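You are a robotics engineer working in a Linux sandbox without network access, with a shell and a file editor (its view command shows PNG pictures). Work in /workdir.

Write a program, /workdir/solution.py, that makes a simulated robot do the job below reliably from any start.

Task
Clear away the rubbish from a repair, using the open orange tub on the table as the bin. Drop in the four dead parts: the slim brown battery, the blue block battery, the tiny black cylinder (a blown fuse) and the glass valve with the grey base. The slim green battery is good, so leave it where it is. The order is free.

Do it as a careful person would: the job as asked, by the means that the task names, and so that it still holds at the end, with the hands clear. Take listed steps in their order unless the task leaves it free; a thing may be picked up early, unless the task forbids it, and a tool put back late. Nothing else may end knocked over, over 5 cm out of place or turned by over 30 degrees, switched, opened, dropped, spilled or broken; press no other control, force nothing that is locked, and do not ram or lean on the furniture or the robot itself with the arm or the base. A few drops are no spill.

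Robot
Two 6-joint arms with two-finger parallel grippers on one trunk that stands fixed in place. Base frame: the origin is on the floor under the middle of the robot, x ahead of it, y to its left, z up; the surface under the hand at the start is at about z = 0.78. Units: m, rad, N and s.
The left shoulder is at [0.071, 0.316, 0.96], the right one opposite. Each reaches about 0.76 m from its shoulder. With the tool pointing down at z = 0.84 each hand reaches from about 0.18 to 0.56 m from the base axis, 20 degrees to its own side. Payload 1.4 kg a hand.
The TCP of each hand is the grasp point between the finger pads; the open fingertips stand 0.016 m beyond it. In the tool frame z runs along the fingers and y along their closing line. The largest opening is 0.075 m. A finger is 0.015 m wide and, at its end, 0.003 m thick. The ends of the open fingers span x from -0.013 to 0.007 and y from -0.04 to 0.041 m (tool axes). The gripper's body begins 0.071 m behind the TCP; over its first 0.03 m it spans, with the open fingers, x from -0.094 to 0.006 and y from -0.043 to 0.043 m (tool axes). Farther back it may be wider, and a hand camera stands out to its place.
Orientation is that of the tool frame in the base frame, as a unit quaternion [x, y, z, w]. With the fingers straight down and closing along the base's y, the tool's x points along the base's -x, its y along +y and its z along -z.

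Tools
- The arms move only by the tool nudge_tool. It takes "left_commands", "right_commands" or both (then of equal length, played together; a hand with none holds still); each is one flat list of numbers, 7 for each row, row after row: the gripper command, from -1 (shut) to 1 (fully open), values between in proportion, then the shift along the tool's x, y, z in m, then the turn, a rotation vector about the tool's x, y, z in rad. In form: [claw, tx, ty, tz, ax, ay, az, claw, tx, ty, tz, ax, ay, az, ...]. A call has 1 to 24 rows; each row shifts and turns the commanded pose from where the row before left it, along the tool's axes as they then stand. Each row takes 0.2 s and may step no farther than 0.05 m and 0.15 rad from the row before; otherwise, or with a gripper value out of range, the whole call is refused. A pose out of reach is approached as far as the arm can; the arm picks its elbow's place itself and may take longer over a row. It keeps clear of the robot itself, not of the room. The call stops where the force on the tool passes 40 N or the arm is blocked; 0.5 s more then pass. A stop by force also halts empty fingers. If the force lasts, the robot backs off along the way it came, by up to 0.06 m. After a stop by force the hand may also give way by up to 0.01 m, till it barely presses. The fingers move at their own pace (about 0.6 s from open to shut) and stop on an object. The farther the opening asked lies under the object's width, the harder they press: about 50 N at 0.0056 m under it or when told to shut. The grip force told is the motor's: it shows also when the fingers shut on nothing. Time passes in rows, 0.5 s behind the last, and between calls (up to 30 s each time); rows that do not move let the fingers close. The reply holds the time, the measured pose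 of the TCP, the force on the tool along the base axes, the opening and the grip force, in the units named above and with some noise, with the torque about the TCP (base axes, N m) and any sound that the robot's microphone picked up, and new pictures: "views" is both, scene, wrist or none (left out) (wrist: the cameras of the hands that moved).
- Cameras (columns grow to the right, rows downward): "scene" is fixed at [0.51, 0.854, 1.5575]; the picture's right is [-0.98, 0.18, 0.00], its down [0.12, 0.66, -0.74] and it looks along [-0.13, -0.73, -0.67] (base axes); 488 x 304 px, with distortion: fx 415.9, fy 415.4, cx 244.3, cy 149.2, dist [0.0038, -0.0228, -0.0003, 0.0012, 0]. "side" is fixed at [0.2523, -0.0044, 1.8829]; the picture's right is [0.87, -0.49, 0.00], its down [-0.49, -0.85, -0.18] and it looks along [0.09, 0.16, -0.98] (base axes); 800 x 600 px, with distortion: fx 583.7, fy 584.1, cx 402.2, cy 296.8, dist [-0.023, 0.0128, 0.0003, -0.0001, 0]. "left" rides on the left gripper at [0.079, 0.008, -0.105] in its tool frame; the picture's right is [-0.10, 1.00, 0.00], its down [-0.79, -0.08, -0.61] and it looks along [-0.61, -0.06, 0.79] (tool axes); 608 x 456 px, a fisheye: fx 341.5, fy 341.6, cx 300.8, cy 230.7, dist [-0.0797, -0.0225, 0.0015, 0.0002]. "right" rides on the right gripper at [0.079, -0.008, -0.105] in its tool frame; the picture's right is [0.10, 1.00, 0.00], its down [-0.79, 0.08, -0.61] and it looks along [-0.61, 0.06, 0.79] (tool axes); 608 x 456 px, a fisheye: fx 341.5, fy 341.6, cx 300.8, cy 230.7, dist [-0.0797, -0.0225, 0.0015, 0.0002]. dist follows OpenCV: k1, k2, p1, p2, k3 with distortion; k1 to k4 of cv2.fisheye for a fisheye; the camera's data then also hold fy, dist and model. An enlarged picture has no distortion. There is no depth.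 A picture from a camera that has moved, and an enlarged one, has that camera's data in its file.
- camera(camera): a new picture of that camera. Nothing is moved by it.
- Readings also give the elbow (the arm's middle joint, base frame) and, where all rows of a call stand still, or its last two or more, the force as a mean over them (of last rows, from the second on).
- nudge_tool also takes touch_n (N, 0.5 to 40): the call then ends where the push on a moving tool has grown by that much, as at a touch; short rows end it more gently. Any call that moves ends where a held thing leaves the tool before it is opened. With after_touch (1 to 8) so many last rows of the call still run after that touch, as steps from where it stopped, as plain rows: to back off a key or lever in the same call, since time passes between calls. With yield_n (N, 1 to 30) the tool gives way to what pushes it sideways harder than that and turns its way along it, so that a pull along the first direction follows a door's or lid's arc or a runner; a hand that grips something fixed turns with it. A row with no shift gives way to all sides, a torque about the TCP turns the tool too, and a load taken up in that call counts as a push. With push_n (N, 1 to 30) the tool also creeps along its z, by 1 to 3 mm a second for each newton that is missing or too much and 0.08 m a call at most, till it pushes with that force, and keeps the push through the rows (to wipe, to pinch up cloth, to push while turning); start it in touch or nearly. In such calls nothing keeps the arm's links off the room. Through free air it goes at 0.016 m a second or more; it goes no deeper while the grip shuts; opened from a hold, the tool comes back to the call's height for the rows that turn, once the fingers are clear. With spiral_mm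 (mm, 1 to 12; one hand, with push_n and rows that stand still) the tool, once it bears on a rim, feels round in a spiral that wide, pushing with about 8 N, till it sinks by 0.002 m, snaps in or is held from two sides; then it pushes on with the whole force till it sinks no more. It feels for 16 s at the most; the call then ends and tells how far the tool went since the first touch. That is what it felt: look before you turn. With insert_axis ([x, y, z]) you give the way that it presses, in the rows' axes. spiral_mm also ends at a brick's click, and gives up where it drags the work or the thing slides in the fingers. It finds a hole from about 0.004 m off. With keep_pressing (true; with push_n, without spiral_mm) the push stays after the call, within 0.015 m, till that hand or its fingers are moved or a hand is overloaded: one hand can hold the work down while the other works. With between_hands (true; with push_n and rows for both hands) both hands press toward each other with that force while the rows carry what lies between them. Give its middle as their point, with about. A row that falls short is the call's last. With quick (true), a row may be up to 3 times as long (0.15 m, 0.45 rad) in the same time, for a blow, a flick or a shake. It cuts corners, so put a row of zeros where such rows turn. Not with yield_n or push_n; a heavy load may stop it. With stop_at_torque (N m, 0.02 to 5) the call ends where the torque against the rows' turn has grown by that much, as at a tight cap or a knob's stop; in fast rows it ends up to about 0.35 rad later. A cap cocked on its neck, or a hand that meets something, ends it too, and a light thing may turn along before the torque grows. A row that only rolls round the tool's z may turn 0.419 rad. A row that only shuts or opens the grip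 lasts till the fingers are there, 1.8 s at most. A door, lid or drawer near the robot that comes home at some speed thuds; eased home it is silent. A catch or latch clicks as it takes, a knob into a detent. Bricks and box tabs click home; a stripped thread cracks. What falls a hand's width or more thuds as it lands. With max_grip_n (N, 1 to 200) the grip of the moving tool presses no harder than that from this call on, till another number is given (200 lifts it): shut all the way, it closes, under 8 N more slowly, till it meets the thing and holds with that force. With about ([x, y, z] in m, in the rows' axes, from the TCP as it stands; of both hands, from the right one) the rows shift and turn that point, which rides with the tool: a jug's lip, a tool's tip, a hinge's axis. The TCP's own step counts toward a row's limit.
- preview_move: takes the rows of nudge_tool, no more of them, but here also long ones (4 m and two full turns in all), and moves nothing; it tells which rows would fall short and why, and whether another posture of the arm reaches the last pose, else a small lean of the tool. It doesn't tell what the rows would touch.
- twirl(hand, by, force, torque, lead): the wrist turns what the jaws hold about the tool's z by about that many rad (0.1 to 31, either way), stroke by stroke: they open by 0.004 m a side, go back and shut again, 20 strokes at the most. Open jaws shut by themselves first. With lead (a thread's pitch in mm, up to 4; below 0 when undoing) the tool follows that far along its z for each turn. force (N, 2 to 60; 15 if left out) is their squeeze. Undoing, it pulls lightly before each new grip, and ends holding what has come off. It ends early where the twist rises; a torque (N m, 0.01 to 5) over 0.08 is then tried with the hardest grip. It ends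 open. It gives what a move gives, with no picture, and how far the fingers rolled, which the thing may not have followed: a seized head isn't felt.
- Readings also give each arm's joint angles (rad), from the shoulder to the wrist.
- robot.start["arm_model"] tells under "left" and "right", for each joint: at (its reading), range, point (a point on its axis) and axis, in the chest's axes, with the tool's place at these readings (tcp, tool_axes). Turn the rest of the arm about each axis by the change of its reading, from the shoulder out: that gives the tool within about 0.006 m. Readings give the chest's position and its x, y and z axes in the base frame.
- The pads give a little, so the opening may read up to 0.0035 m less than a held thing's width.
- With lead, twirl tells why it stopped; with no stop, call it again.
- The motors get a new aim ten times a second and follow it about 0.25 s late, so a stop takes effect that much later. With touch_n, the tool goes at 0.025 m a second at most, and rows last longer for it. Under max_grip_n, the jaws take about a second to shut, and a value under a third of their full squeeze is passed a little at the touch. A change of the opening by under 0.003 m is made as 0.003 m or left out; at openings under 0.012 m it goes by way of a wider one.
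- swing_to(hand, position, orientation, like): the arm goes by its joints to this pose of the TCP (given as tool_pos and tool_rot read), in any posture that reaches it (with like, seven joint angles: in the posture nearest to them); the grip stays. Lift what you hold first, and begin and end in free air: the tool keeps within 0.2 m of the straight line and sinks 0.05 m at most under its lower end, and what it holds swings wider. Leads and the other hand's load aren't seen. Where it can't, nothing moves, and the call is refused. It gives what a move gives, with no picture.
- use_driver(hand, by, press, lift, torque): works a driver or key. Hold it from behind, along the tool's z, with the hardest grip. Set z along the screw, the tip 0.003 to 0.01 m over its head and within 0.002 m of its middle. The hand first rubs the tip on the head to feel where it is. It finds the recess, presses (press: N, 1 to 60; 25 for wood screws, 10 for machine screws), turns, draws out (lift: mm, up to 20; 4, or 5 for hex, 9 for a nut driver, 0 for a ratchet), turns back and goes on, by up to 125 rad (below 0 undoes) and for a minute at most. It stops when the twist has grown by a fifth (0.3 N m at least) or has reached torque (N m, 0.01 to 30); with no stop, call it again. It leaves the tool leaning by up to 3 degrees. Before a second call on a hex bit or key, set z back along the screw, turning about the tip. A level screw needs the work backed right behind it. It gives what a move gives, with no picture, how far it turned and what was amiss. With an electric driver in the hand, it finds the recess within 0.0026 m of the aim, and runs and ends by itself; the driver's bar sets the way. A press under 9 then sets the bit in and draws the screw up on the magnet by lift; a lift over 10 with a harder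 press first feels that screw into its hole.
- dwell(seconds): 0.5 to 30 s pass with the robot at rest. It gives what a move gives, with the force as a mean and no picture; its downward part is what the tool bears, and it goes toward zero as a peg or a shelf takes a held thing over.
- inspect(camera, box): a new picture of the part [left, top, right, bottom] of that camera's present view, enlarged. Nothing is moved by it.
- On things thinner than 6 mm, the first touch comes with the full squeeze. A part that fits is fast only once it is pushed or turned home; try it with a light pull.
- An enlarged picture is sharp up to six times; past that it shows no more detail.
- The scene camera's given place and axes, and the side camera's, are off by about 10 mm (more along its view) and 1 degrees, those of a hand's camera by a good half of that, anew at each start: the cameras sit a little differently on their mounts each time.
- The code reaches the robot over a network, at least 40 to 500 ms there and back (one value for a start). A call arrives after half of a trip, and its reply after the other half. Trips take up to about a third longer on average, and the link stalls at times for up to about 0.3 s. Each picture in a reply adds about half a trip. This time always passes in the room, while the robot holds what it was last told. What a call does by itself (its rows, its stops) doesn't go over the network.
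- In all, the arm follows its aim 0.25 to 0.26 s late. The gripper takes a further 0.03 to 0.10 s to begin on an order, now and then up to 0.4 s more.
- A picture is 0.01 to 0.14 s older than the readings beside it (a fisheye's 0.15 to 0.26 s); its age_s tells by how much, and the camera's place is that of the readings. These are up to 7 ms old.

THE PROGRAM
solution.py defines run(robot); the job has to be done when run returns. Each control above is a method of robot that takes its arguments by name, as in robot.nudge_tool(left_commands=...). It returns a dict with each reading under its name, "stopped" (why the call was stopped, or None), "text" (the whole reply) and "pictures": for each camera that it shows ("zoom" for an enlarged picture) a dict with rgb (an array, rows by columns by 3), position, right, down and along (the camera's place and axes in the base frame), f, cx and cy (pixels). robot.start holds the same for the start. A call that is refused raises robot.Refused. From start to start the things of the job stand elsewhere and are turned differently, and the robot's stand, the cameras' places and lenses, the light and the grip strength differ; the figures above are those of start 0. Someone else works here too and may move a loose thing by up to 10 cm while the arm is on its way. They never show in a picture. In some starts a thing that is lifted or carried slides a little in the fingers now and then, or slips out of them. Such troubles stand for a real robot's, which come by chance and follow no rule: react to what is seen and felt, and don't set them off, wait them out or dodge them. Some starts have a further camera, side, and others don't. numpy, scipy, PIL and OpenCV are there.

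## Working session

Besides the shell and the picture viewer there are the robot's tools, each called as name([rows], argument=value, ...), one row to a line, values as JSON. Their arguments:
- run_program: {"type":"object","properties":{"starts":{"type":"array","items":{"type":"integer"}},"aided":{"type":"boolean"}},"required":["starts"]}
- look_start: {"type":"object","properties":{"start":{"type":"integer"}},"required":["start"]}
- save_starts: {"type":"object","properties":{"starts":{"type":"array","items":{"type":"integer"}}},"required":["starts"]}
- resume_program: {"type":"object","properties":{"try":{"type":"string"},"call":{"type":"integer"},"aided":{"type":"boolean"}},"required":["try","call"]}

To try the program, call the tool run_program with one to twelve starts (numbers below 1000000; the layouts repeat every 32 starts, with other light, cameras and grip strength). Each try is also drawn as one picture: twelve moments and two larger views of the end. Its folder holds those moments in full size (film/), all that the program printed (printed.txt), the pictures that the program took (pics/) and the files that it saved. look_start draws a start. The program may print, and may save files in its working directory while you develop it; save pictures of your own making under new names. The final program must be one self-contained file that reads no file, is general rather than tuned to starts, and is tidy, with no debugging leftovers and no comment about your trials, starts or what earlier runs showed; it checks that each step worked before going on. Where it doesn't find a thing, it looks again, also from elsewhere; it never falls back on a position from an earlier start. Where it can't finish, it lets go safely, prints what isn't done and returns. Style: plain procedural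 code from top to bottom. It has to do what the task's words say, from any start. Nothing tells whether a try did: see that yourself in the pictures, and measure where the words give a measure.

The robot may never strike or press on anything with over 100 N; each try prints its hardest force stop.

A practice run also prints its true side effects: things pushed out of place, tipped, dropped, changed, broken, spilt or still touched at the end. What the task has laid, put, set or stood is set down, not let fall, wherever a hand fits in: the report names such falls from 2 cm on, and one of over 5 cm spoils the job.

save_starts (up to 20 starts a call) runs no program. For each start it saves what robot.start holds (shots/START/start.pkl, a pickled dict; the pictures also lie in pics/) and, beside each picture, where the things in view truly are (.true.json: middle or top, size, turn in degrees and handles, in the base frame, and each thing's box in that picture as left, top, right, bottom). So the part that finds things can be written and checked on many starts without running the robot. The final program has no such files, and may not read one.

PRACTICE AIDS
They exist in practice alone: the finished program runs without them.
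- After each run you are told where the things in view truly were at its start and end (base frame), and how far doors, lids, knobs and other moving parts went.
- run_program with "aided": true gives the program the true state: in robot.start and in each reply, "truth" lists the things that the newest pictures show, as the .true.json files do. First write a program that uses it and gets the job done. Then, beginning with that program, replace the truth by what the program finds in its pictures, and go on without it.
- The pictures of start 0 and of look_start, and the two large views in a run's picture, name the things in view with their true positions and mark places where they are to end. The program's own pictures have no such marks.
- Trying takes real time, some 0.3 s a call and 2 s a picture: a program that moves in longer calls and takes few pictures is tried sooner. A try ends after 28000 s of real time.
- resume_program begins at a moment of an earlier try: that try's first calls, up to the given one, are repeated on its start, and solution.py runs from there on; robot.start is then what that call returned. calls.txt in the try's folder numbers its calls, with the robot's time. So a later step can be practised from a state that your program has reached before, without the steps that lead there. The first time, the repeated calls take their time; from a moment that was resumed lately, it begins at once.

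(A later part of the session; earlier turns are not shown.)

```bash
cd /workdir && ls -la . src dev runs && wc -l src/*
```

```text
.:
total 48
drwxr-xr-x  8 agent agent  4096 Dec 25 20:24 .
drwxr-xr-x 22 root  root   4096 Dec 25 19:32 ..
drwxr-xr-x  2 agent agent  4096 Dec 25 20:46 dev
drwxr-xr-x  2 agent agent  4096 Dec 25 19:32 pics
drwxr-xr-x 17 agent agent  4096 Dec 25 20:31 runs
drwxr-xr-x 44 agent agent  4096 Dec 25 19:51 shots
-rw-r--r--  1 agent agent 12237 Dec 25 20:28 solution.py
drwxr-xr-x  2 agent agent  4096 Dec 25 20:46 src
drwxr-xr-x  3 agent agent  4096 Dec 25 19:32 start0

dev:
total 12152
drwxr-xr-x 2 agent agent    4096 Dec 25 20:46 .
drwxr-xr-x 8 agent agent    4096 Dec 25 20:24 ..
-rw-r--r-- 1 agent agent    1818 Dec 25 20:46 base.py
-rw-r--r-- 1 agent agent     213 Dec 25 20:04 data.py
-rw-r--r-- 1 agent agent    2581 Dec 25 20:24 ev1.py
-rw-r--r-- 1 agent agent    3840 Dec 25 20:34 ev2.py
-rw-r--r-- 1 agent agent    3599 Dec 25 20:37 ev3.py
-rw-r--r-- 1 agent agent     887 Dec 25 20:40 ev4.py
-rw-r--r-- 1 agent agent    1313 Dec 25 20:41 ev5.py
-rw-r--r-- 1 agent agent    1359 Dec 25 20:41 ev6.py
-rw-r--r-- 1 agent agent     999 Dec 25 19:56 exp1.py
-rw-r--r-- 1 agent agent    1812 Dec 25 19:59 exp2.py
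-rw-r--r-- 1 agent agent     900 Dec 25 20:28 exp3.py
-rw-r--r-- 1 agent agent    2030 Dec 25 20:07 fit1.py
-rw-r--r-- 1 agent agent    2248 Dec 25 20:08 fit2.py
-rw-r--r-- 1 agent agent    1116 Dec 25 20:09 fit3.py
-rw-r--r-- 1 agent agent    1119 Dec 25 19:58 geo.py
-rw-r--r-- 1 agent agent     704 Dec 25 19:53 grid.py
-rw-r--r-- 1 agent agent  373990 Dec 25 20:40 h.png
-rw-r--r-- 1 agent agent    2209 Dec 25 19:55 kin.py
-rw-r--r-- 1 agent agent    3656 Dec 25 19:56 lib0.py
-rw-r--r-- 1 agent agent 2197302 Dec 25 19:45 m_right.png
-rw-r--r-- 1 agent agent 2789911 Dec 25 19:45 m_scene.png
-rw-r--r-- 1 agent agent 3924230 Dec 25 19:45 m_side.png
-rw-r--r-- 1 agent agent     622 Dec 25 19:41 mont.py
-rw-r--r-- 1 agent agent  275368 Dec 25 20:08 obs.pkl
-rw-r--r-- 1 agent agent    1450 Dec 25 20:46 plan1.py
-rw-r--r-- 1 agent agent     566 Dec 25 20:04 show1.py
-rw-r--r-- 1 agent agent     612 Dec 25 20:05 show2.py
-rw-r--r-- 1 agent agent     931 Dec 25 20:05 show3.py
-rw-r--r-- 1 agent agent     225 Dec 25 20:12 show4.py
-rw-r--r-- 1 agent agent    1222 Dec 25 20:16 show5.py
-rw-r--r-- 1 agent agent     456 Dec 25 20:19 show6.py
-rw-r--r-- 1 agent agent   80643 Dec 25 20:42 sight.pkl
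-rw-r--r-- 1 agent agent     727 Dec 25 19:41 summ.py
-rw-r--r-- 1 agent agent    1118 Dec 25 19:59 sv.py
-rw-r--r-- 1 agent agent    2258 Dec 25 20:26 sv2.py
-rw-r--r-- 1 agent agent    1038 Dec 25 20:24 tips.py
-rw-r--r-- 1 agent agent 2645424 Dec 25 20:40 v.png
-rw-r--r-- 1 agent agent    5211 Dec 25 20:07 vis0.py

runs:
total 68
drwxr-xr-x 17 agent agent 4096 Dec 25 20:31 .
drwxr-xr-x  8 agent agent 4096 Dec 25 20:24 ..
drwxr-xr-x  4 agent agent 4096 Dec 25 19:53 004_start0
drwxr-xr-x  4 agent agent 4096 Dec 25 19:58 005_start2
drwxr-xr-x  4 agent agent 4096 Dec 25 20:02 006_start10
drwxr-xr-x  4 agent agent 4096 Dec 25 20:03 006_start20
drwxr-xr-x  4 agent agent 4096 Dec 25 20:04 006_start22
drwxr-xr-x  4 agent agent 4096 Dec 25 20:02 006_start23
drwxr-xr-x  4 agent agent 4096 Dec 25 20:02 006_start6
drwxr-xr-x  4 agent agent 4096 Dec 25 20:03 006_start8
drwxr-xr-x  4 agent agent 4096 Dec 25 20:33 007_start14
drwxr-xr-x  4 agent agent 4096 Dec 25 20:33 007_start20
drwxr-xr-x  4 agent agent 4096 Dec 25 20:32 007_start21
drwxr-xr-x  4 agent agent 4096 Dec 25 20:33 007_start22
drwxr-xr-x  4 agent agent 4096 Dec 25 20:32 007_start31
drwxr-xr-x  4 agent agent 4096 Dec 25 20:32 007_start6
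drwxr-xr-x  4 agent agent 4096 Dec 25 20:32 007_start9

src:
total 56
drwxr-xr-x 2 agent agent  4096 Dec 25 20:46 .
drwxr-xr-x 8 agent agent  4096 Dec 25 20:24 ..
-rw-r--r-- 1 agent agent  5619 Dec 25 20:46 1_head.py
-rw-r--r-- 1 agent agent 13563 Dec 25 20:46 2_vision.py
-rw-r--r-- 1 agent agent  5853 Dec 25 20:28 3_motion.py
-rw-r--r-- 1 agent agent  7626 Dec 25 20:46 4_looking.py
-rw-r--r-- 1 agent agent  7941 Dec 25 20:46 5_planning.py
  131 src/1_head.py
  261 src/2_vision.py
  122 src/3_motion.py
  158 src/4_looking.py
  149 src/5_planning.py
  821 total
```

```bash
cd /workdir && cat src/1_head.py src/2_vision.py
```

```text
"""Put the four dead parts of a repair into the orange tub and leave the rest as it is.

The hand cameras find the things by their outlines and colours. Every sighting also
corrects the model of the arms, whose readings are some degrees off. Each part is then
approached in steps with a look at each, gripped, carried over and let go low in the tub.
"""
from types import SimpleNamespace

import cv2
import numpy as np
from scipy.ndimage import maximum_filter1d
from scipy.optimize import least_squares
from scipy.spatial.transform import Rotation


# ---------------------------------------------------------------- the things

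def turned(*rings):
    """Points of a round body about z, from (radius, height) pairs."""
    angles = np.linspace(0, 2 * np.pi, 32, endpoint=False)
    return np.array([[r * np.cos(a), r * np.sin(a), z] for r, z in rings for a in angles])


def block(x, y, z):
    """Points on the edges of a box with these side lengths."""
    grid = np.mgrid[-2:3, -2:3, -2:3].reshape(3, -1).T
    return grid[(abs(grid) == 2).sum(1) >= 2] * [x / 4, y / 4, z / 4]


TABLE = 0.78
TUB, TUNER, GOOD = 'tub', 'tuner', 'green battery'
BLOCK, FUSE, CELL, VALVE = 'blue block battery', 'fuse', 'brown battery', 'valve'
PARTS = [BLOCK, FUSE, CELL, VALVE]  # low ones first, while the fingers have room in the tub
SHAPES = {  # those that are easiest to tell come first
    TUB: turned((0.044, -0.035), (0.052, 0.035)),
    TUNER: block(0.099, 0.064, 0.020),
    GOOD: turned((0.0068, -0.0245), (0.0068, 0.024)),
    BLOCK: block(0.025, 0.044, 0.0165),
    VALVE: turned((0.015, -0.041), (0.015, -0.018), (0.0135, 0.027), (0.003, 0.041)),
    FUSE: turned((0.0076, -0.0128), (0.0076, 0.0128)),
    CELL: turned((0.0068, -0.0245), (0.0068, 0.024)),
}
BOXES = (BLOCK, TUNER)
TUB_FLOOR, TUB_WALL = 0.004, 0.002


# ---------------------------------------------------------------- the arms

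HANDS = {'left': 1, 'right': -1}
LINKS = np.array([0.264, 0.2522, 0.074])
ELBOW_OFFSET, SHOULDER_OFFSET = 0.2403, 0.02
WRIST_TO_TCP = np.array([0.044, 0, 0.1664])
JOINT_LOW = np.array([-2.0, -1.535, 0.45, -1.535, -1.535, -2.059])
JOINT_HIGH = np.array([2.0, 2.059, 3.054, 1.535, 1.535, 2.059])
DOWNWARD = np.diag([-1.0, 1, -1])
WIDEST = 0.075
ROBOT_PLATE = block(0.17, 0.76, 0.1) + [0.085, 0, 0.85]

# Joint angles of the right arm: out of the way, and two rounds of views over the table.
PARKED = [-1.0, 0.0, 1.6, 1.2, 0, 0]
SURVEYS = np.array([
    [[-0.3, 0.0, 1.6, 1.4, 0.3, -1.9], [0.3, -0.1, 1.6, 1.35, 0, 0],
     [1.0, -0.1, 1.7, 1.4, -0.4, 1.9], [0.55, 0.55, 0.95, 1.4, -0.35, 1.9]],
    [[0.3, 0.6, 0.87, 1.4, 0.3, -1.9], [0.9, 0.5, 1.1, 1.1, 0, 0],
     [0.4, -0.5, 2.1, 1.1, 0, 0], [0.0, 0.3, 1.3, 1.4, -0.3, 1.9]],
])


def turn(order, *angles):
    """Rotation matrices from turns about the named, moving axes."""
    angles = np.stack(np.broadcast_arrays(*angles), -1)
    flat = Rotation.from_euler(order, angles.reshape(-1, len(order))).as_matrix()
    return flat.reshape(angles.shape[:-1] + (3, 3))


def shoulder(hand):
    return np.array([0.06, 0.3 * HANDS[hand], 0.96])


def link_angles(joints):
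    """Angles of upper arm, forearm and wrist from the vertical."""
    return np.cumsum(joints[..., 1:4], -1) - [0, ELBOW_OFFSET, 0]


def pose_of(hand, joints):
    """Place and axes of the TCP at these joint angles."""
    swing, angles = joints[..., 0], link_angles(joints)
    reach = SHOULDER_OFFSET + np.sin(angles) @ LINKS
    wrist = np.stack([reach * np.cos(swing), reach * np.sin(swing), np.cos(angles) @ LINKS], -1)
    axes = turn('Z', swing) @ turn('YXZ', angles[..., 2] - np.pi, joints[..., 4], joints[..., 5]) @ DOWNWARD
    return shoulder(hand) + wrist + axes @ WRIST_TO_TCP, axes


def joints_for(hand, place, axes):
    """Joint angles for a pose of the TCP; out of reach, the elbow is beyond its range."""
    x, y, z = np.moveaxis(place - axes @ WRIST_TO_TCP - shoulder(hand), -1, 0)
    swing = np.arctan2(y, x)
    wrist = turn('Z', -swing) @ axes @ DOWNWARD
    pitch = -np.arctan2(wrist[..., 0, 2], wrist[..., 2, 2])
    lean = -np.arcsin(np.clip(wrist[..., 1, 2], -1, 1))
    roll = np.arctan2(wrist[..., 1, 0], wrist[..., 1, 1])
    upper, fore, last = LINKS
    out, up = np.hypot(x, y) - SHOULDER_OFFSET - last * np.sin(pitch), z + last * np.cos(pitch)
    bend = np.arccos(np.clip((out ** 2 + up ** 2 - upper ** 2 - fore ** 2) / (2 * upper * fore), -1, 1))
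    lift = np.arctan2(out, up) - np.arctan2(fore * np.sin(bend), upper + fore * np.cos(bend))
    elbow = bend + ELBOW_OFFSET
    return np.stack([swing, lift, elbow, np.pi - pitch - lift - elbow, lean, roll], -1)


def finger_points(side, opening):
    """Points on the surface of one finger, in the tool frame."""
    depths = np.linspace(0.0153, -0.064, 11)
    known = [-0.064, -0.055, -0.04, -0.02, 0, 0.016]
    backs = np.interp(depths, known, [-0.096, -0.096, -0.06, -0.038, -0.021, -0.005])
    thicknesses = np.interp(depths, known, [0.028, 0.026, 0.02, 0.012, 0.006, 0.003])
    return np.array([[x, side * (opening / 2 + y), z]
                     for z, back, thickness in zip(depths, backs, thicknesses)
                     for x in np.linspace(back, 0.006, 2 - int(back / 0.012))
                     for y in (0, thickness)])


def fingertip(side):
    return np.array([0.006, side * WIDEST / 2, 0.0153])


BODY = np.mgrid[-0.096:0.008:10j, -0.046:0.046:9j, -0.064:-0.064:1j].reshape(3, -1).T
CAMERA = np.mgrid[0.01:0.105:9j, -0.024:0.024:5j, -0.137:-0.105:2j].reshape(3, -1).T


def hand_points(opening):
    return np.vstack([finger_points(1, opening), finger_points(-1, opening), BODY, CAMERA])
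# ---------------------------------------------------------------- pictures

# The tones of a pixel are the logarithms of its green, of red over green and of blue over
# green. In red over green the wood shows neither grain nor shadows.
TONES = np.float32([[0, 1, 0], [1, -1, -1], [0, 0, 1]])
CLEAR_STEP = np.float32([0.45, 0.13, 0.3])
GLARE = 0.3  # pixels by which the brighter table eats into a thing's outline


def ramp(value, start, end):
    """0 up to start, 1 from end on; the two may come in either order."""
    return np.clip((value - start) / (end - start), 0, 1)


def blur(image, sigma):
    return cv2.GaussianBlur(image, (0, 0), sigma)


def sample(image, pixels):
    """The image's values at these (column, row) places; zero outside it."""
    flat = pixels.reshape(-1, pixels.shape[-2], 2).astype(np.float32)
    return cv2.remap(image, flat, None, cv2.INTER_LINEAR).reshape(pixels.shape[:-1] + image.shape[2:])


def fisheye_radius(view, angle):
    return angle * np.polyval([*view.dist[::-1], 1], angle ** 2)


def project(view, points):
    x, y, z = np.moveaxis((points - view.eye) @ view.axes, -1, 0)
    if view.dist is None:
        scale = 1 / np.maximum(z, 0.01)
    else:
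        off = np.hypot(x, y) + 1e-9
        scale = fisheye_radius(view, np.minimum(np.arctan2(off, z), 1.3)) / off
    return view.centre + view.focal * np.stack([x * scale, y * scale], -1)


def ray(view, pixel):
    """Unit direction in which a pixel looks."""
    x, y = (pixel - view.centre) / view.focal
    z = 1.0
    if view.dist is not None:
        angles, off = np.linspace(0, 1.3, 200), np.hypot(x, y) + 1e-9
        z = off / np.tan(np.interp(off, fisheye_radius(view, angles), angles))
    return view.axes @ [x, y, z] / np.linalg.norm([x, y, z])


def on_table(view, direction, height):
    """Where a line of sight comes down to this height over the table."""
    return view.eye + direction * (TABLE + height - view.eye[2]) / min(direction[2], -0.001)


def pixels_per_metre(view, point):
    return np.linalg.norm(project(view, point + 0.001 * np.eye(3)) - project(view, point), 2) / 0.001


def silhouette(view, points, margin=0.0):
    """Mask of the pixels that a convex body covers, grown by a margin."""
    mask = np.zeros(view.rgb.shape[:2], np.uint8)
    hull = cv2.convexHull(project(view, points).round().astype(np.int32))
    cv2.fillConvexPoly(mask, hull, 1)
    cv2.polylines(mask, [hull], True, 1, 1 + int(2 * margin * pixels_per_metre(view, points.mean(0))))
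    return mask > 0


def against_wood(view, tones):
    """How each pixel's tones differ from those of the table's wood around it."""
    small = cv2.resize(tones, None, fx=0.125, fy=0.125, interpolation=cv2.INTER_AREA)
    woody = (abs(small[..., 1] - 0.45) < 0.2) & (abs(small[..., 2] + 0.5) < 0.35)
    wood = usual = np.median(small[woody], 0) if woody.sum() > 50 else np.float32([4.3, 0.45, -0.45])
    for tolerance in (0.12, 0.07):
        light, red, blue = np.moveaxis(small - wood, -1, 0)
        weight = np.float32((abs(red) < tolerance) & (abs(blue) < 0.3) & (light > -0.9))
        spread = view.focal[0] / 70
        wood = (blur(small * weight[..., None], spread) + 0.01 * usual) / (blur(weight, spread)[..., None] + 0.01)
    return np.moveaxis(tones - cv2.resize(wood, tones.shape[1::-1]), -1, 0)


def analyse(view):
    """Add maps of the edges and of each thing's colour to a view."""
    view.smooth = blur(np.float32(view.rgb), 1.0) + 6
    tones = np.log(view.smooth) @ TONES
    dy, dx = np.gradient(tones / CLEAR_STEP, axis=(0, 1))
    xx, yy, xy = (blur((a * b).sum(-1), 1.0) for a, b in ((dx, dx), (dy, dy), (dx, dy)))
    coherent = np.hypot(xx - yy, 2 * xy) + 1e-9
    view.edges = np.dstack([xx - yy, 2 * xy]) * (ramp(np.sqrt(coherent), 0.05, 0.18) / coherent)[..., None]
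    light, red, blue = against_wood(view, tones)
    view.odd = np.maximum(ramp(abs(red), 0.05, 0.11), ramp(light, -0.5, -0.9))
    orange = ramp(red, 0.18, 0.3) * ramp(light, -1.6, -1.3)
    cold = ramp(red, -0.33, -0.45)
    grey = ramp(red, -0.09, -0.15) * (1 - cold)
    brown = ramp(red, 0.03, 0.08) * ramp(red, 0.35, 0.25) * ramp(light, -0.1, -0.25) * ramp(light, -1.3, -1.0)
    view.colours = {
        TUB: orange,
        TUNER: orange,
        GOOD: cold * ramp(blue + 0.6 * red, 0.05, -0.05),
        BLOCK: cold * ramp(blue + 0.6 * red, 0.05, 0.15),
        FUSE: np.maximum(ramp(light, -0.7, -1.0), grey * ramp(light, -0.15, -0.35)),
        CELL: np.maximum(brown, grey * ramp(light, 0.15, 0.35)),
        VALVE: grey * ramp(light, -0.9, -0.6) * ramp(light, 0.4, 0.15),
    }


# ---------------------------------------------------------------- finding things by their outlines

def points_of(thing):
    return thing.centre + SHAPES[thing.name] @ thing.axes.T


def resting(name, place, posture, heading):
    """The thing on the table at this place. Posture 0 is as it is meant to rest, others are tipped over."""
    axes = turn('ZXY', heading, np.pi / 2 * (posture == 1), np.pi / 2 * (posture == 2))
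    centre = np.array([place[0], place[1], TABLE - (SHAPES[name] @ axes[2]).min()])
    return SimpleNamespace(name=name, posture=posture, heading=heading, centre=centre, axes=axes)


def is_round(thing):
    """Whether the thing is the same at every heading."""
    return thing.name not in BOXES and thing.posture == 0


def outline(view, points, count=48):
    """Evenly spread points on a convex body's outline, and the outward normals in the picture."""
    pixels = project(view, points)
    hull = cv2.convexHull(np.float32(pixels), returnPoints=False)[:, 0]
    hull = np.append(hull, hull[0])
    length = np.append(0, np.cumsum(np.linalg.norm(np.diff(pixels[hull], axis=0), axis=1)))
    at = (np.arange(count) + 0.5) / count * length[-1]
    side = np.diff(pixels[hull], axis=0)[np.clip(np.searchsorted(length, at) - 1, 0, len(hull) - 2)]
    normals = side[:, ::-1] * [1, -1] / (np.linalg.norm(side, axis=1, keepdims=True) + 1e-9)
    return np.stack([np.interp(at, length, column) for column in points[hull].T], -1), normals


def edge_support(edges, pixels, normals):
    """From -1 to 1: how clearly an edge runs along the outline at each of its pixels."""
    across, down = normals.T
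    return (sample(edges, pixels) * np.stack([across ** 2 - down ** 2, 2 * across * down], -1)).sum(-1)


def shift_grid(reach, steps):
    return np.mgrid[-reach:reach:steps * 1j, -reach:reach:steps * 1j].reshape(2, -1).T


def slide(view, edges, odd, guess, reach, scales):
    """Slide a thing's outline over the picture. Gives the best agreement and where the thing then is."""
    rim, normals = outline(view, points_of(guess))
    middle = project(view, guess.centre)
    offsets = project(view, rim) - middle
    band = 0.35 * (offsets * normals).sum(1).min() * normals
    reach *= pixels_per_metre(view, guess.centre)
    places = middle + shift_grid(reach, min(2 * int(reach / 2) + 3, 41))
    agreement = []
    for scale in scales:
        pixels = places[:, None] + offsets * scale
        agreement.append((edge_support(edges, pixels, normals)
                          + 0.5 * (sample(odd, pixels - band) - sample(odd, pixels + band))).mean(1))
    which, where = np.unravel_index(np.argmax(agreement), (len(scales), len(places)))
    distance = np.linalg.norm(guess.centre - view.eye) / scales[which]
    return agreement[which][where], view.eye + distance * ray(view, places[where])


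def fit_outline(view, visible, guess, centre):
    """Draw the outline onto the nearest edges. Gives the sighting, with a score from 0 to 1."""
    shape, axes = SHAPES[guess.name], guess.axes
    size = np.ptp(project(view, centre + shape @ axes.T), axis=0).min()
    twist = np.zeros(3)
    stiffness = np.diag([1e-3] * 3 + [1 / 0.05, 1 / 0.05, 1 / 0.5]) ** 2
    for span in np.maximum(size * np.array([0.08, 0.05, 0.03, 0, 0]), [4, 3.5, 3, 2.5, 2.5]):
        rim, normals = outline(view, centre + shape @ axes.T, 64)
        pixels = project(view, rim)
        steps = np.arange(-span - 1.5, span + 1.51, 0.25)
        lines = pixels[:, None] + steps[:, None] * normals[:, None]
        along = normals[:, None, ::-1] * [1, -1]
        profile = sum(sample(view.smooth, lines + k * along) for k in (-1.5, 0, 1.5)) + 1
        profile = profile / profile.mean(1, keepdims=True) @ TONES / CLEAR_STEP
        contrast = np.linalg.norm(profile[:, 12:] - profile[:, :-12], axis=2)
        peaks = ramp(contrast, 0.15, 0.7) * (contrast == maximum_filter1d(contrast, 7))
        merit = peaks * contrast ** 0.2 * np.exp(-0.5 * (steps[6:-6] / span) ** 2)
        error, strength = steps[6:-6][merit.argmax(1)] + GLARE, peaks[range(len(rim)), merit.argmax(1)]
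        seen = sample(visible, lines).min(1) > 0.99
        weight = seen * strength / (1 + (2.5 * error / span) ** 2)
        moves = [*np.eye(3)] + [np.cross(axis, rim - centre) for axis in np.eye(3)]
        slopes = np.stack([((project(view, rim + 1e-4 * m) - pixels) * normals).sum(1) / 1e-4 for m in moves], 1)
        step = np.linalg.solve(slopes.T * weight @ slopes + stiffness,
                               slopes.T @ (weight * error) - stiffness @ np.append(np.zeros(3), twist))
        centre, twist = centre + step[:3], twist + step[3:]
        axes = Rotation.from_rotvec(twist).as_matrix() @ guess.axes
    inside = silhouette(view, centre + shape @ axes.T) & (visible > 0)
    score = 0.0
    if seen.mean() > 0.45 and inside.any():
        on_edge = (edge_support(view.edges, pixels, normals).clip(0) + strength * ramp(abs(error), 2.0, 0.7)) / 2
        score = on_edge[seen].mean() * ramp(view.colours[guess.name][inside].mean(), 0.05, 0.25)
    sighting = resting(guess.name, centre, guess.posture, guess.heading + twist[2])
    sighting.hand, sighting.joints, sighting.offset = view.hand, view.joints, (centre - view.eye) @ view.axes
    sighting.body = centre + shape @ axes.T
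    sighting.score = score * ramp(abs(centre[2] - sighting.centre[2]) / np.linalg.norm(sighting.offset), 0.2, 0.12)
    return sighting


def match(view, visible, guesses, reach, scales):
    """The best sighting within a reach of one of several guesses."""
    edges, odd = view.edges * visible[..., None], view.odd * visible + 0.5 * (1 - visible)
    results = [slide(view, edges, odd, guess, reach, scales) for guess in guesses]
    best = int(np.argmax([agreement for agreement, _ in results]))
    return fit_outline(view, visible, guesses[best], results[best][1])


def islands(view, visible, name):
    """Pixels in the middle of the patches that could be this thing, the likeliest first."""
    colour = view.colours[name] * visible
    land = colour > 0.5
    if name not in (TUB, TUNER):
        land = ((view.odd > 0.5) & (view.colours[TUB] < 0.5) & (visible > 0)) | ~view.clear
    land = cv2.morphologyEx(np.uint8(land), cv2.MORPH_CLOSE, np.ones((3, 3)))
    count, labels, stats, _ = cv2.connectedComponentsWithStats(land)
    rows, columns = np.indices(labels.shape)
    amount, row, column = (np.bincount(labels.ravel(), (colour * k).ravel(), count) for k in (1, rows, columns))
    size = np.sort(np.ptp(SHAPES[name], axis=0))
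    found = []
    for k in np.nonzero(amount[1:] > 10)[0] + 1:
        pixel = np.array([column[k], row[k]]) / amount[k]
        place = on_table(view, ray(view, pixel), size[1] / 2)
        scale = pixels_per_metre(view, place)
        share = amount[k] / scale ** 2 / (size[0] * size[1])
        extent = stats[k, 2:4].max() / scale
        if 0.15 < place[0] < 0.9 and abs(place[1]) < 0.7 and share > 0.1 and size[0] / 2 < extent < size[2] + 0.06:
            found.append((min(share, 1) * amount[k] / stats[k, 4], pixel))
    return [pixel for _, pixel in sorted(found, key=lambda f: -f[0])[:3]]


def search(view, visible, name):
    """Sightings of a thing anywhere on the table and in any posture, from the islands of its colour in the wood."""
    sightings = []
    for pixel in islands(view, visible, name):
        for posture in range(1 if name not in PARTS else 3 if name in BOXES else 2):
            level = resting(name, (0, 0), posture, 0)
            height = level.centre[2] - TABLE
            headings = [0] if is_round(level) else np.arange(0, np.pi * (2 if name == VALVE else 1), np.pi / 12)
            guesses = [resting(name, on_table(view, ray(view, pixel), height), posture, h) for h in headings]
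            sighting = match(view, visible, guesses, 0.4 * np.ptp(SHAPES[name]), (0.92, 1, 1.08))
            if name != TUB:
                shore = silhouette(view, sighting.body, 0.008) & ~silhouette(view, sighting.body, 0.003) & (visible > 0)
                sighting.score *= ramp(view.odd[shore].mean() if shore.any() else 1, 0.45, 0.1)
            sightings.append(sighting)
    return [sighting for sighting in sightings if sighting.score > 0.4]


def find_fingertip(views, side):
    """The pixel of an open fingertip, which is the same in all whole pictures of a hand's camera."""
    view = views[0]
    place, axes = view.tool
    finger = finger_points(side, WIDEST)
    rim, normals = outline(view, place + finger[finger[:, 2] > -0.001] @ axes.T, 96)
    pixels = project(view, rim)
    end = pixels[:, 1] < pixels[:, 1].min() + 0.6 * np.ptp(pixels[:, 1])
    shifts = shift_grid(40, 81)
    inner, outer = (pixels[end] + shifts[:, None] + k * normals[end] for k in (-1.2, 1.2))
    red = np.mean([v.smooth[..., 0] for v in views], 0)
    agreement = np.tanh((sample(red, outer) - sample(red, inner)) / 25).mean(1)
    return project(view, place + axes @ fingertip(side)) + shifts[agreement.argmax()]
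```

```bash
cd /workdir && cat src/3_motion.py src/4_looking.py
```

```text
# ---------------------------------------------------------------- where the hands truly are
# A hand's errors are 15 numbers: offsets of the six joints, the give of three of them
# under the arm's weight, and the shift and turn of the camera on its mount.

LIKELY_ERRORS = np.array([0.02] * 3 + [0.04] * 3 + [0.02, 0.03, 0.1] + [0.004] * 3 + [0.01] * 3)


def joint_errors(errors, joints):
    levers = np.cumsum((np.sin(link_angles(joints)) * [0.264, 0.2522, 0.15])[..., ::-1], -1)[..., ::-1]
    return errors[:6] + (levers * errors[6:9]) @ np.eye(6)[1:4]


def camera_pose(job, hand, errors, joints):
    """The tool's place and axes and those of its camera, at these joint readings."""
    place, axes = pose_of(hand, joints + joint_errors(errors, joints))
    eye, view_axes = job.mounts[hand]
    return (place, axes, place + axes @ (eye + errors[9:12]),
            axes @ Rotation.from_rotvec(errors[12:]).as_matrix() @ view_axes)


def read_pose(job, hand):
    return np.array(job.readings[hand + '_tool_pos']), Rotation.from_quat(job.readings[hand + '_tool_rot']).as_matrix()


def true_pose(job, hand):
    return camera_pose(job, hand, job.errors[hand], joints_for(hand, *read_pose(job, hand)))[:2]


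def readings_for(job, hand, place, axes):
    """The joint readings at which the tool truly has this pose."""
    joints = joints_for(hand, place, axes)
    return joints - joint_errors(job.errors[hand], joints)


def calibrate(job):
    """Fit the hands' errors and the things' places to all sightings so far."""
    things = list({id(s.thing): s.thing for s in job.sightings}.values())
    index = {id(thing): k for k, thing in enumerate(things)}
    heights = [thing.centre[2] for thing in things]
    tables = {}
    for hand in HANDS:
        own = [s for s in job.sightings if s.hand == hand]
        tables[hand] = (np.reshape([s.joints for s in own], (-1, 6)), np.reshape([s.offset for s in own], (-1, 3)),
                        np.array([index[id(s.thing)] for s in own], int))

    def misfit(values):
        centres = np.column_stack([values[30:].reshape(-1, 2), heights])
        terms = [values[:30] / np.tile(LIKELY_ERRORS, 2)]
        for hand, errors in zip(HANDS, values[:30].reshape(2, 15)):
            place, axes, eye, view_axes = camera_pose(job, hand, errors, SURVEYS[0][0])
            for tip, direction in job.fingertips[hand]:
                terms.append(np.cross((place + axes @ tip - eye) @ view_axes, direction) / 0.0004)
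            joints, offsets, which = tables[hand]
            if len(which):
                _, _, eyes, view_axes = camera_pose(job, hand, errors, joints)
                expected = np.einsum('ni,nij->nj', centres[which] - eyes, view_axes)
                distance = np.linalg.norm(offsets, axis=1, keepdims=True)
                across = np.cross(expected, offsets / distance) / (0.0003 + 0.004 * distance)
                along = (np.linalg.norm(expected, axis=1, keepdims=True) / distance - 1) / 0.025
                both = np.hstack([across, along])
                terms.append((both / (1 + (both ** 2).sum(1, keepdims=True) / 4) ** 0.33).ravel())
        return np.concatenate(terms)

    start = np.concatenate([*job.errors.values(), *(thing.centre[:2] for thing in things)])
    values = least_squares(misfit, start, x_scale='jac', ftol=1e-3, max_nfev=30).x
    job.errors = dict(zip(HANDS, values[:30].reshape(2, 15)))
    for thing, place in zip(things, values[30:].reshape(-1, 2)):
        thing.centre[:2] = place


# ---------------------------------------------------------------- moving

def nudge(job, hand, rows, **options):
    """Play rows of shifts and turns, then rest. Gives the reason if the robot stopped early."""
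    claw = float(np.clip(2 * job.openings[hand] / WIDEST - 1, -1, 1))
    rows = [[claw, *map(float, row)] for row in [*rows, np.zeros(6)]]
    for first in range(0, len(rows), 24):
        commands = {hand + '_commands': sum(rows[first:first + 24], [])}
        job.readings = job.robot.nudge_tool(**commands, **options)
        if job.readings['stopped']:
            return job.readings['stopped']
    return None


def rows_along(places, axes):
    shifts = np.einsum('ni,nij->nj', np.diff(places, axis=0), axes[:-1])
    turns = Rotation.from_matrix(axes[:-1].transpose(0, 2, 1) @ axes[1:]).as_rotvec()
    return np.hstack([shifts, turns])


def travel(job, hand, joints, pace=0.04):
    """Go by the joints to these readings."""
    start = joints_for(hand, *read_pose(job, hand))
    for count in range(2, 200):
        rows = rows_along(*pose_of(hand, np.linspace(start, joints, count)))
        if (np.linalg.norm(rows.reshape(-1, 2, 3), axis=2) < [pace, 3.3 * pace]).all():
            break
    return nudge(job, hand, rows)


def glide(job, hand, place, axes, pace=0.015, **options):
    """Go in a straight line to a true pose."""
    start, start_axes = read_pose(job, hand)
    end, end_axes = pose_of(hand, readings_for(job, hand, place, axes))
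    twist = Rotation.from_matrix(start_axes.T @ end_axes).as_rotvec()
    count = 2 + int(max(np.linalg.norm(end - start) / pace, np.linalg.norm(twist) / 0.1))
    turns = Rotation.from_rotvec(np.linspace(0 * twist, twist, count)).as_matrix()
    return nudge(job, hand, rows_along(np.linspace(start, end, count), start_axes @ turns), **options)


def settle(job, hand, place, axes, tolerance=0.002, **options):
    """Glide to a pose and make up for what the soft joints fall short."""
    for _ in range(4):
        stopped = glide(job, hand, place, axes, **options)
        if stopped or np.linalg.norm(true_pose(job, hand)[0] - place) < tolerance:
            return stopped
    return None


def own_side(hand, joints):
    """Joint angles given for the right arm, mirrored for the left one."""
    return np.array(joints) * ([-1, 1, 1, 1, -1, -1] if hand == 'left' else 1)
# ---------------------------------------------------------------- looking

TILES = [[20, 0, 280, 260], [174, 0, 434, 260], [328, 0, 588, 260]]


def camera_axes(picture):
    return np.column_stack([picture['right'], picture['down'], picture['along']])


def take_view(job, hand, box=None):
    """A picture of a hand's camera, whole or an enlarged part, with its true pose as far as that is known."""
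    if box is None:
        picture = job.robot.camera(camera=hand)['pictures'][hand]
    else:
        picture = job.robot.inspect(camera=hand, box=box)['pictures']['zoom']
    eye, view_axes = job.mounts[hand]
    axes = camera_axes(picture) @ view_axes.T
    view = SimpleNamespace(
        hand=hand, joints=joints_for(hand, picture['position'] - axes @ eye, axes), rgb=picture['rgb'],
        focal=np.array([picture['f'], picture.get('fy', picture['f'])]),
        centre=np.array([picture['cx'], picture['cy']]), dist=picture.get('dist'))
    place, axes, view.eye, view.axes = camera_pose(job, hand, job.errors[hand], view.joints)
    view.tool = place, axes
    view.clear = np.pad(np.ones(np.subtract(view.rgb.shape[:2], 2), bool), 1)
    if box is None:
        rows, columns = np.indices(view.clear.shape)
        view.clear &= np.hypot(columns - view.centre[0], rows - view.centre[1]) < fisheye_radius(view, 1.0) * view.focal[0]
    opening = job.readings[hand + '_grip_width']
    for points in (finger_points(1, opening), finger_points(-1, opening), BODY):
        view.clear &= ~silhouette(view, place + points @ axes.T, 0.0015)
    if job.load and job.load.hand == hand:
        view.clear &= ~silhouette(view, place + job.load.points @ axes.T, 0.004)
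    analyse(view)
    return view


def locate(job, sighting):
    """Set a sighting's place on the table, trusting its direction more than its distance."""
    _, _, sighting.eye, view_axes = camera_pose(job, sighting.hand, job.errors[sighting.hand], sighting.joints)
    offset = view_axes @ sighting.offset
    sighting.direction = offset / np.linalg.norm(offset)
    give = np.array([0, 0, 1]) + 8 * sighting.direction * sighting.direction[2]
    sighting.centre = sighting.eye + offset + give * (sighting.centre - sighting.eye - offset)[2] / give[2]
    return sighting


def adopt(job, sightings):
    """Take a thing to be where these sightings put it, whatever was known before."""
    best = sightings[0]
    job.things[best.name] = resting(best.name, best.centre, best.posture, best.heading)
    for sighting in sightings:
        sighting.thing = job.things[best.name]
    job.sightings += sightings


def agree(one, other, tolerance):
    turned_by = (one.heading - other.heading + np.pi / 2) % np.pi - np.pi / 2
    return (one.posture == other.posture and (is_round(one) or abs(turned_by) < 0.3)
            and np.linalg.norm(one.centre - other.centre) < tolerance * np.linalg.norm(other.offset))


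def elect(sightings, tolerance):
    """The best group of sightings that agree, one from each station, and its worth."""
    best, best_worth = [], 0.0
    for leader in sightings:
        group = {s.station: s for s in sorted(sightings, key=lambda s: s.score) if agree(leader, s, tolerance)}
        worth = sum(s.score - 0.3 for s in group.values()) * (0.8 if leader.posture else 1)
        if worth > best_worth:
            best, best_worth = sorted(group.values(), key=lambda s: -s.score), worth
    return best, best_worth


def overlaps(one, other):
    reach = min(np.ptp(SHAPES[one.name], axis=0)[:2].min() / 2 + np.ptp(SHAPES[other.name], axis=0)[:2].min() / 2, 1)
    return np.linalg.norm((one.centre - other.centre)[:2]) < 0.7 * reach


def identify(job, sightings):
    """Settle where each thing is from the sightings of a survey. Gives the worth of each finding."""
    earlier, known = job.sightings, job.things
    for tolerance in (0.14, 0.06):
        job.sightings, job.things, worths = list(earlier), {}, {}
        for name in SHAPES:
            own = [locate(job, s) for s in sightings if s.name == name]
            own = [s for s in own if not any(overlaps(s, thing) for thing in job.things.values())]
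            group, worths[name] = elect(own, tolerance)
            if worths[name] > 0.4:
                adopt(job, group)
        calibrate(job)
    job.things = {name: thing for name, thing in known.items() if name not in PARTS} | job.things
    return worths


def search_all(view, names):
    """Sightings of these things in a view; what is plainly one thing is not tried as another."""
    visible, sightings = np.float32(view.clear), []
    for name in names:
        found = search(view, visible, name)
        sightings += found
        for sighting in found:
            if sighting.score > 0.75:
                visible[silhouette(view, sighting.body, 0.002)] = 0
    return sightings


def survey(job, wanted, hands=tuple(HANDS)):
    """Look over the whole table, and again from other places if a wanted thing isn't found for sure."""
    names = [name for name in SHAPES if name in wanted or name not in job.done]
    sightings, earlier = [], job.sightings
    for stations in SURVEYS:
        for hand in hands:
            job.openings[hand] = WIDEST
            whole = []
            for joints in stations:
                travel(job, hand, own_side(hand, joints))
                views = [take_view(job, hand, box) for box in [None] + TILES]
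                whole.append(views[0])
                for sighting in sum((search_all(view, names) for view in views), []):
                    sighting.station = (hand, *joints)
                    sightings.append(sighting)
            travel(job, hand, own_side(hand, PARKED))
            if not job.fingertips[hand]:
                job.fingertips[hand] = [(fingertip(side), ray(whole[0], find_fingertip(whole, side)) @ whole[0].axes)
                                        for side in (1, -1)]
        job.sightings = earlier
        worths = identify(job, sightings)
        if all(worths[name] > 0.75 for name in wanted):
            break


def look(job, hand):
    """Check the things that are near and in view, and follow any that was moved. Gives the names of those seen."""
    view = take_view(job, hand)
    seen = set()
    uncovered = view.clear.copy()
    for thing in sorted(job.things.values(), key=lambda t: np.linalg.norm((t.centre - view.eye)[:2])):
        visible, distance = np.float32(uncovered), np.linalg.norm(thing.centre - view.eye)
        body = points_of(thing)
        if (thing.centre - view.eye) @ view.axes[:, 2] < 0.4 * distance:
            continue
        if distance < 0.4 and sample(visible, project(view, outline(view, body)[0])).mean() > 0.5:
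            sighting = match(view, visible, [thing], 0.008 + 0.04 * distance, (0.92, 0.96, 1, 1.04, 1.08))
            if sighting.score < 0.5:
                found = [s for s in search(view, visible, thing.name) if s.score > 0.7 and s.posture == thing.posture
                         and np.linalg.norm(locate(job, s).centre - thing.centre) < 0.13]
                sighting = max(found, key=lambda s: s.score, default=None)
            if sighting:
                seen.add(thing.name)
                body = sighting.body
                if np.linalg.norm(locate(job, sighting).centre - thing.centre) > 0.006 + 0.04 * distance:
                    adopt(job, [sighting])
                else:
                    sighting.thing = thing
                    job.sightings.append(sighting)
                    thing.heading, thing.axes = sighting.heading, sighting.axes
        uncovered &= ~silhouette(view, body, 0.002)
    calibrate(job)
    return seen
```

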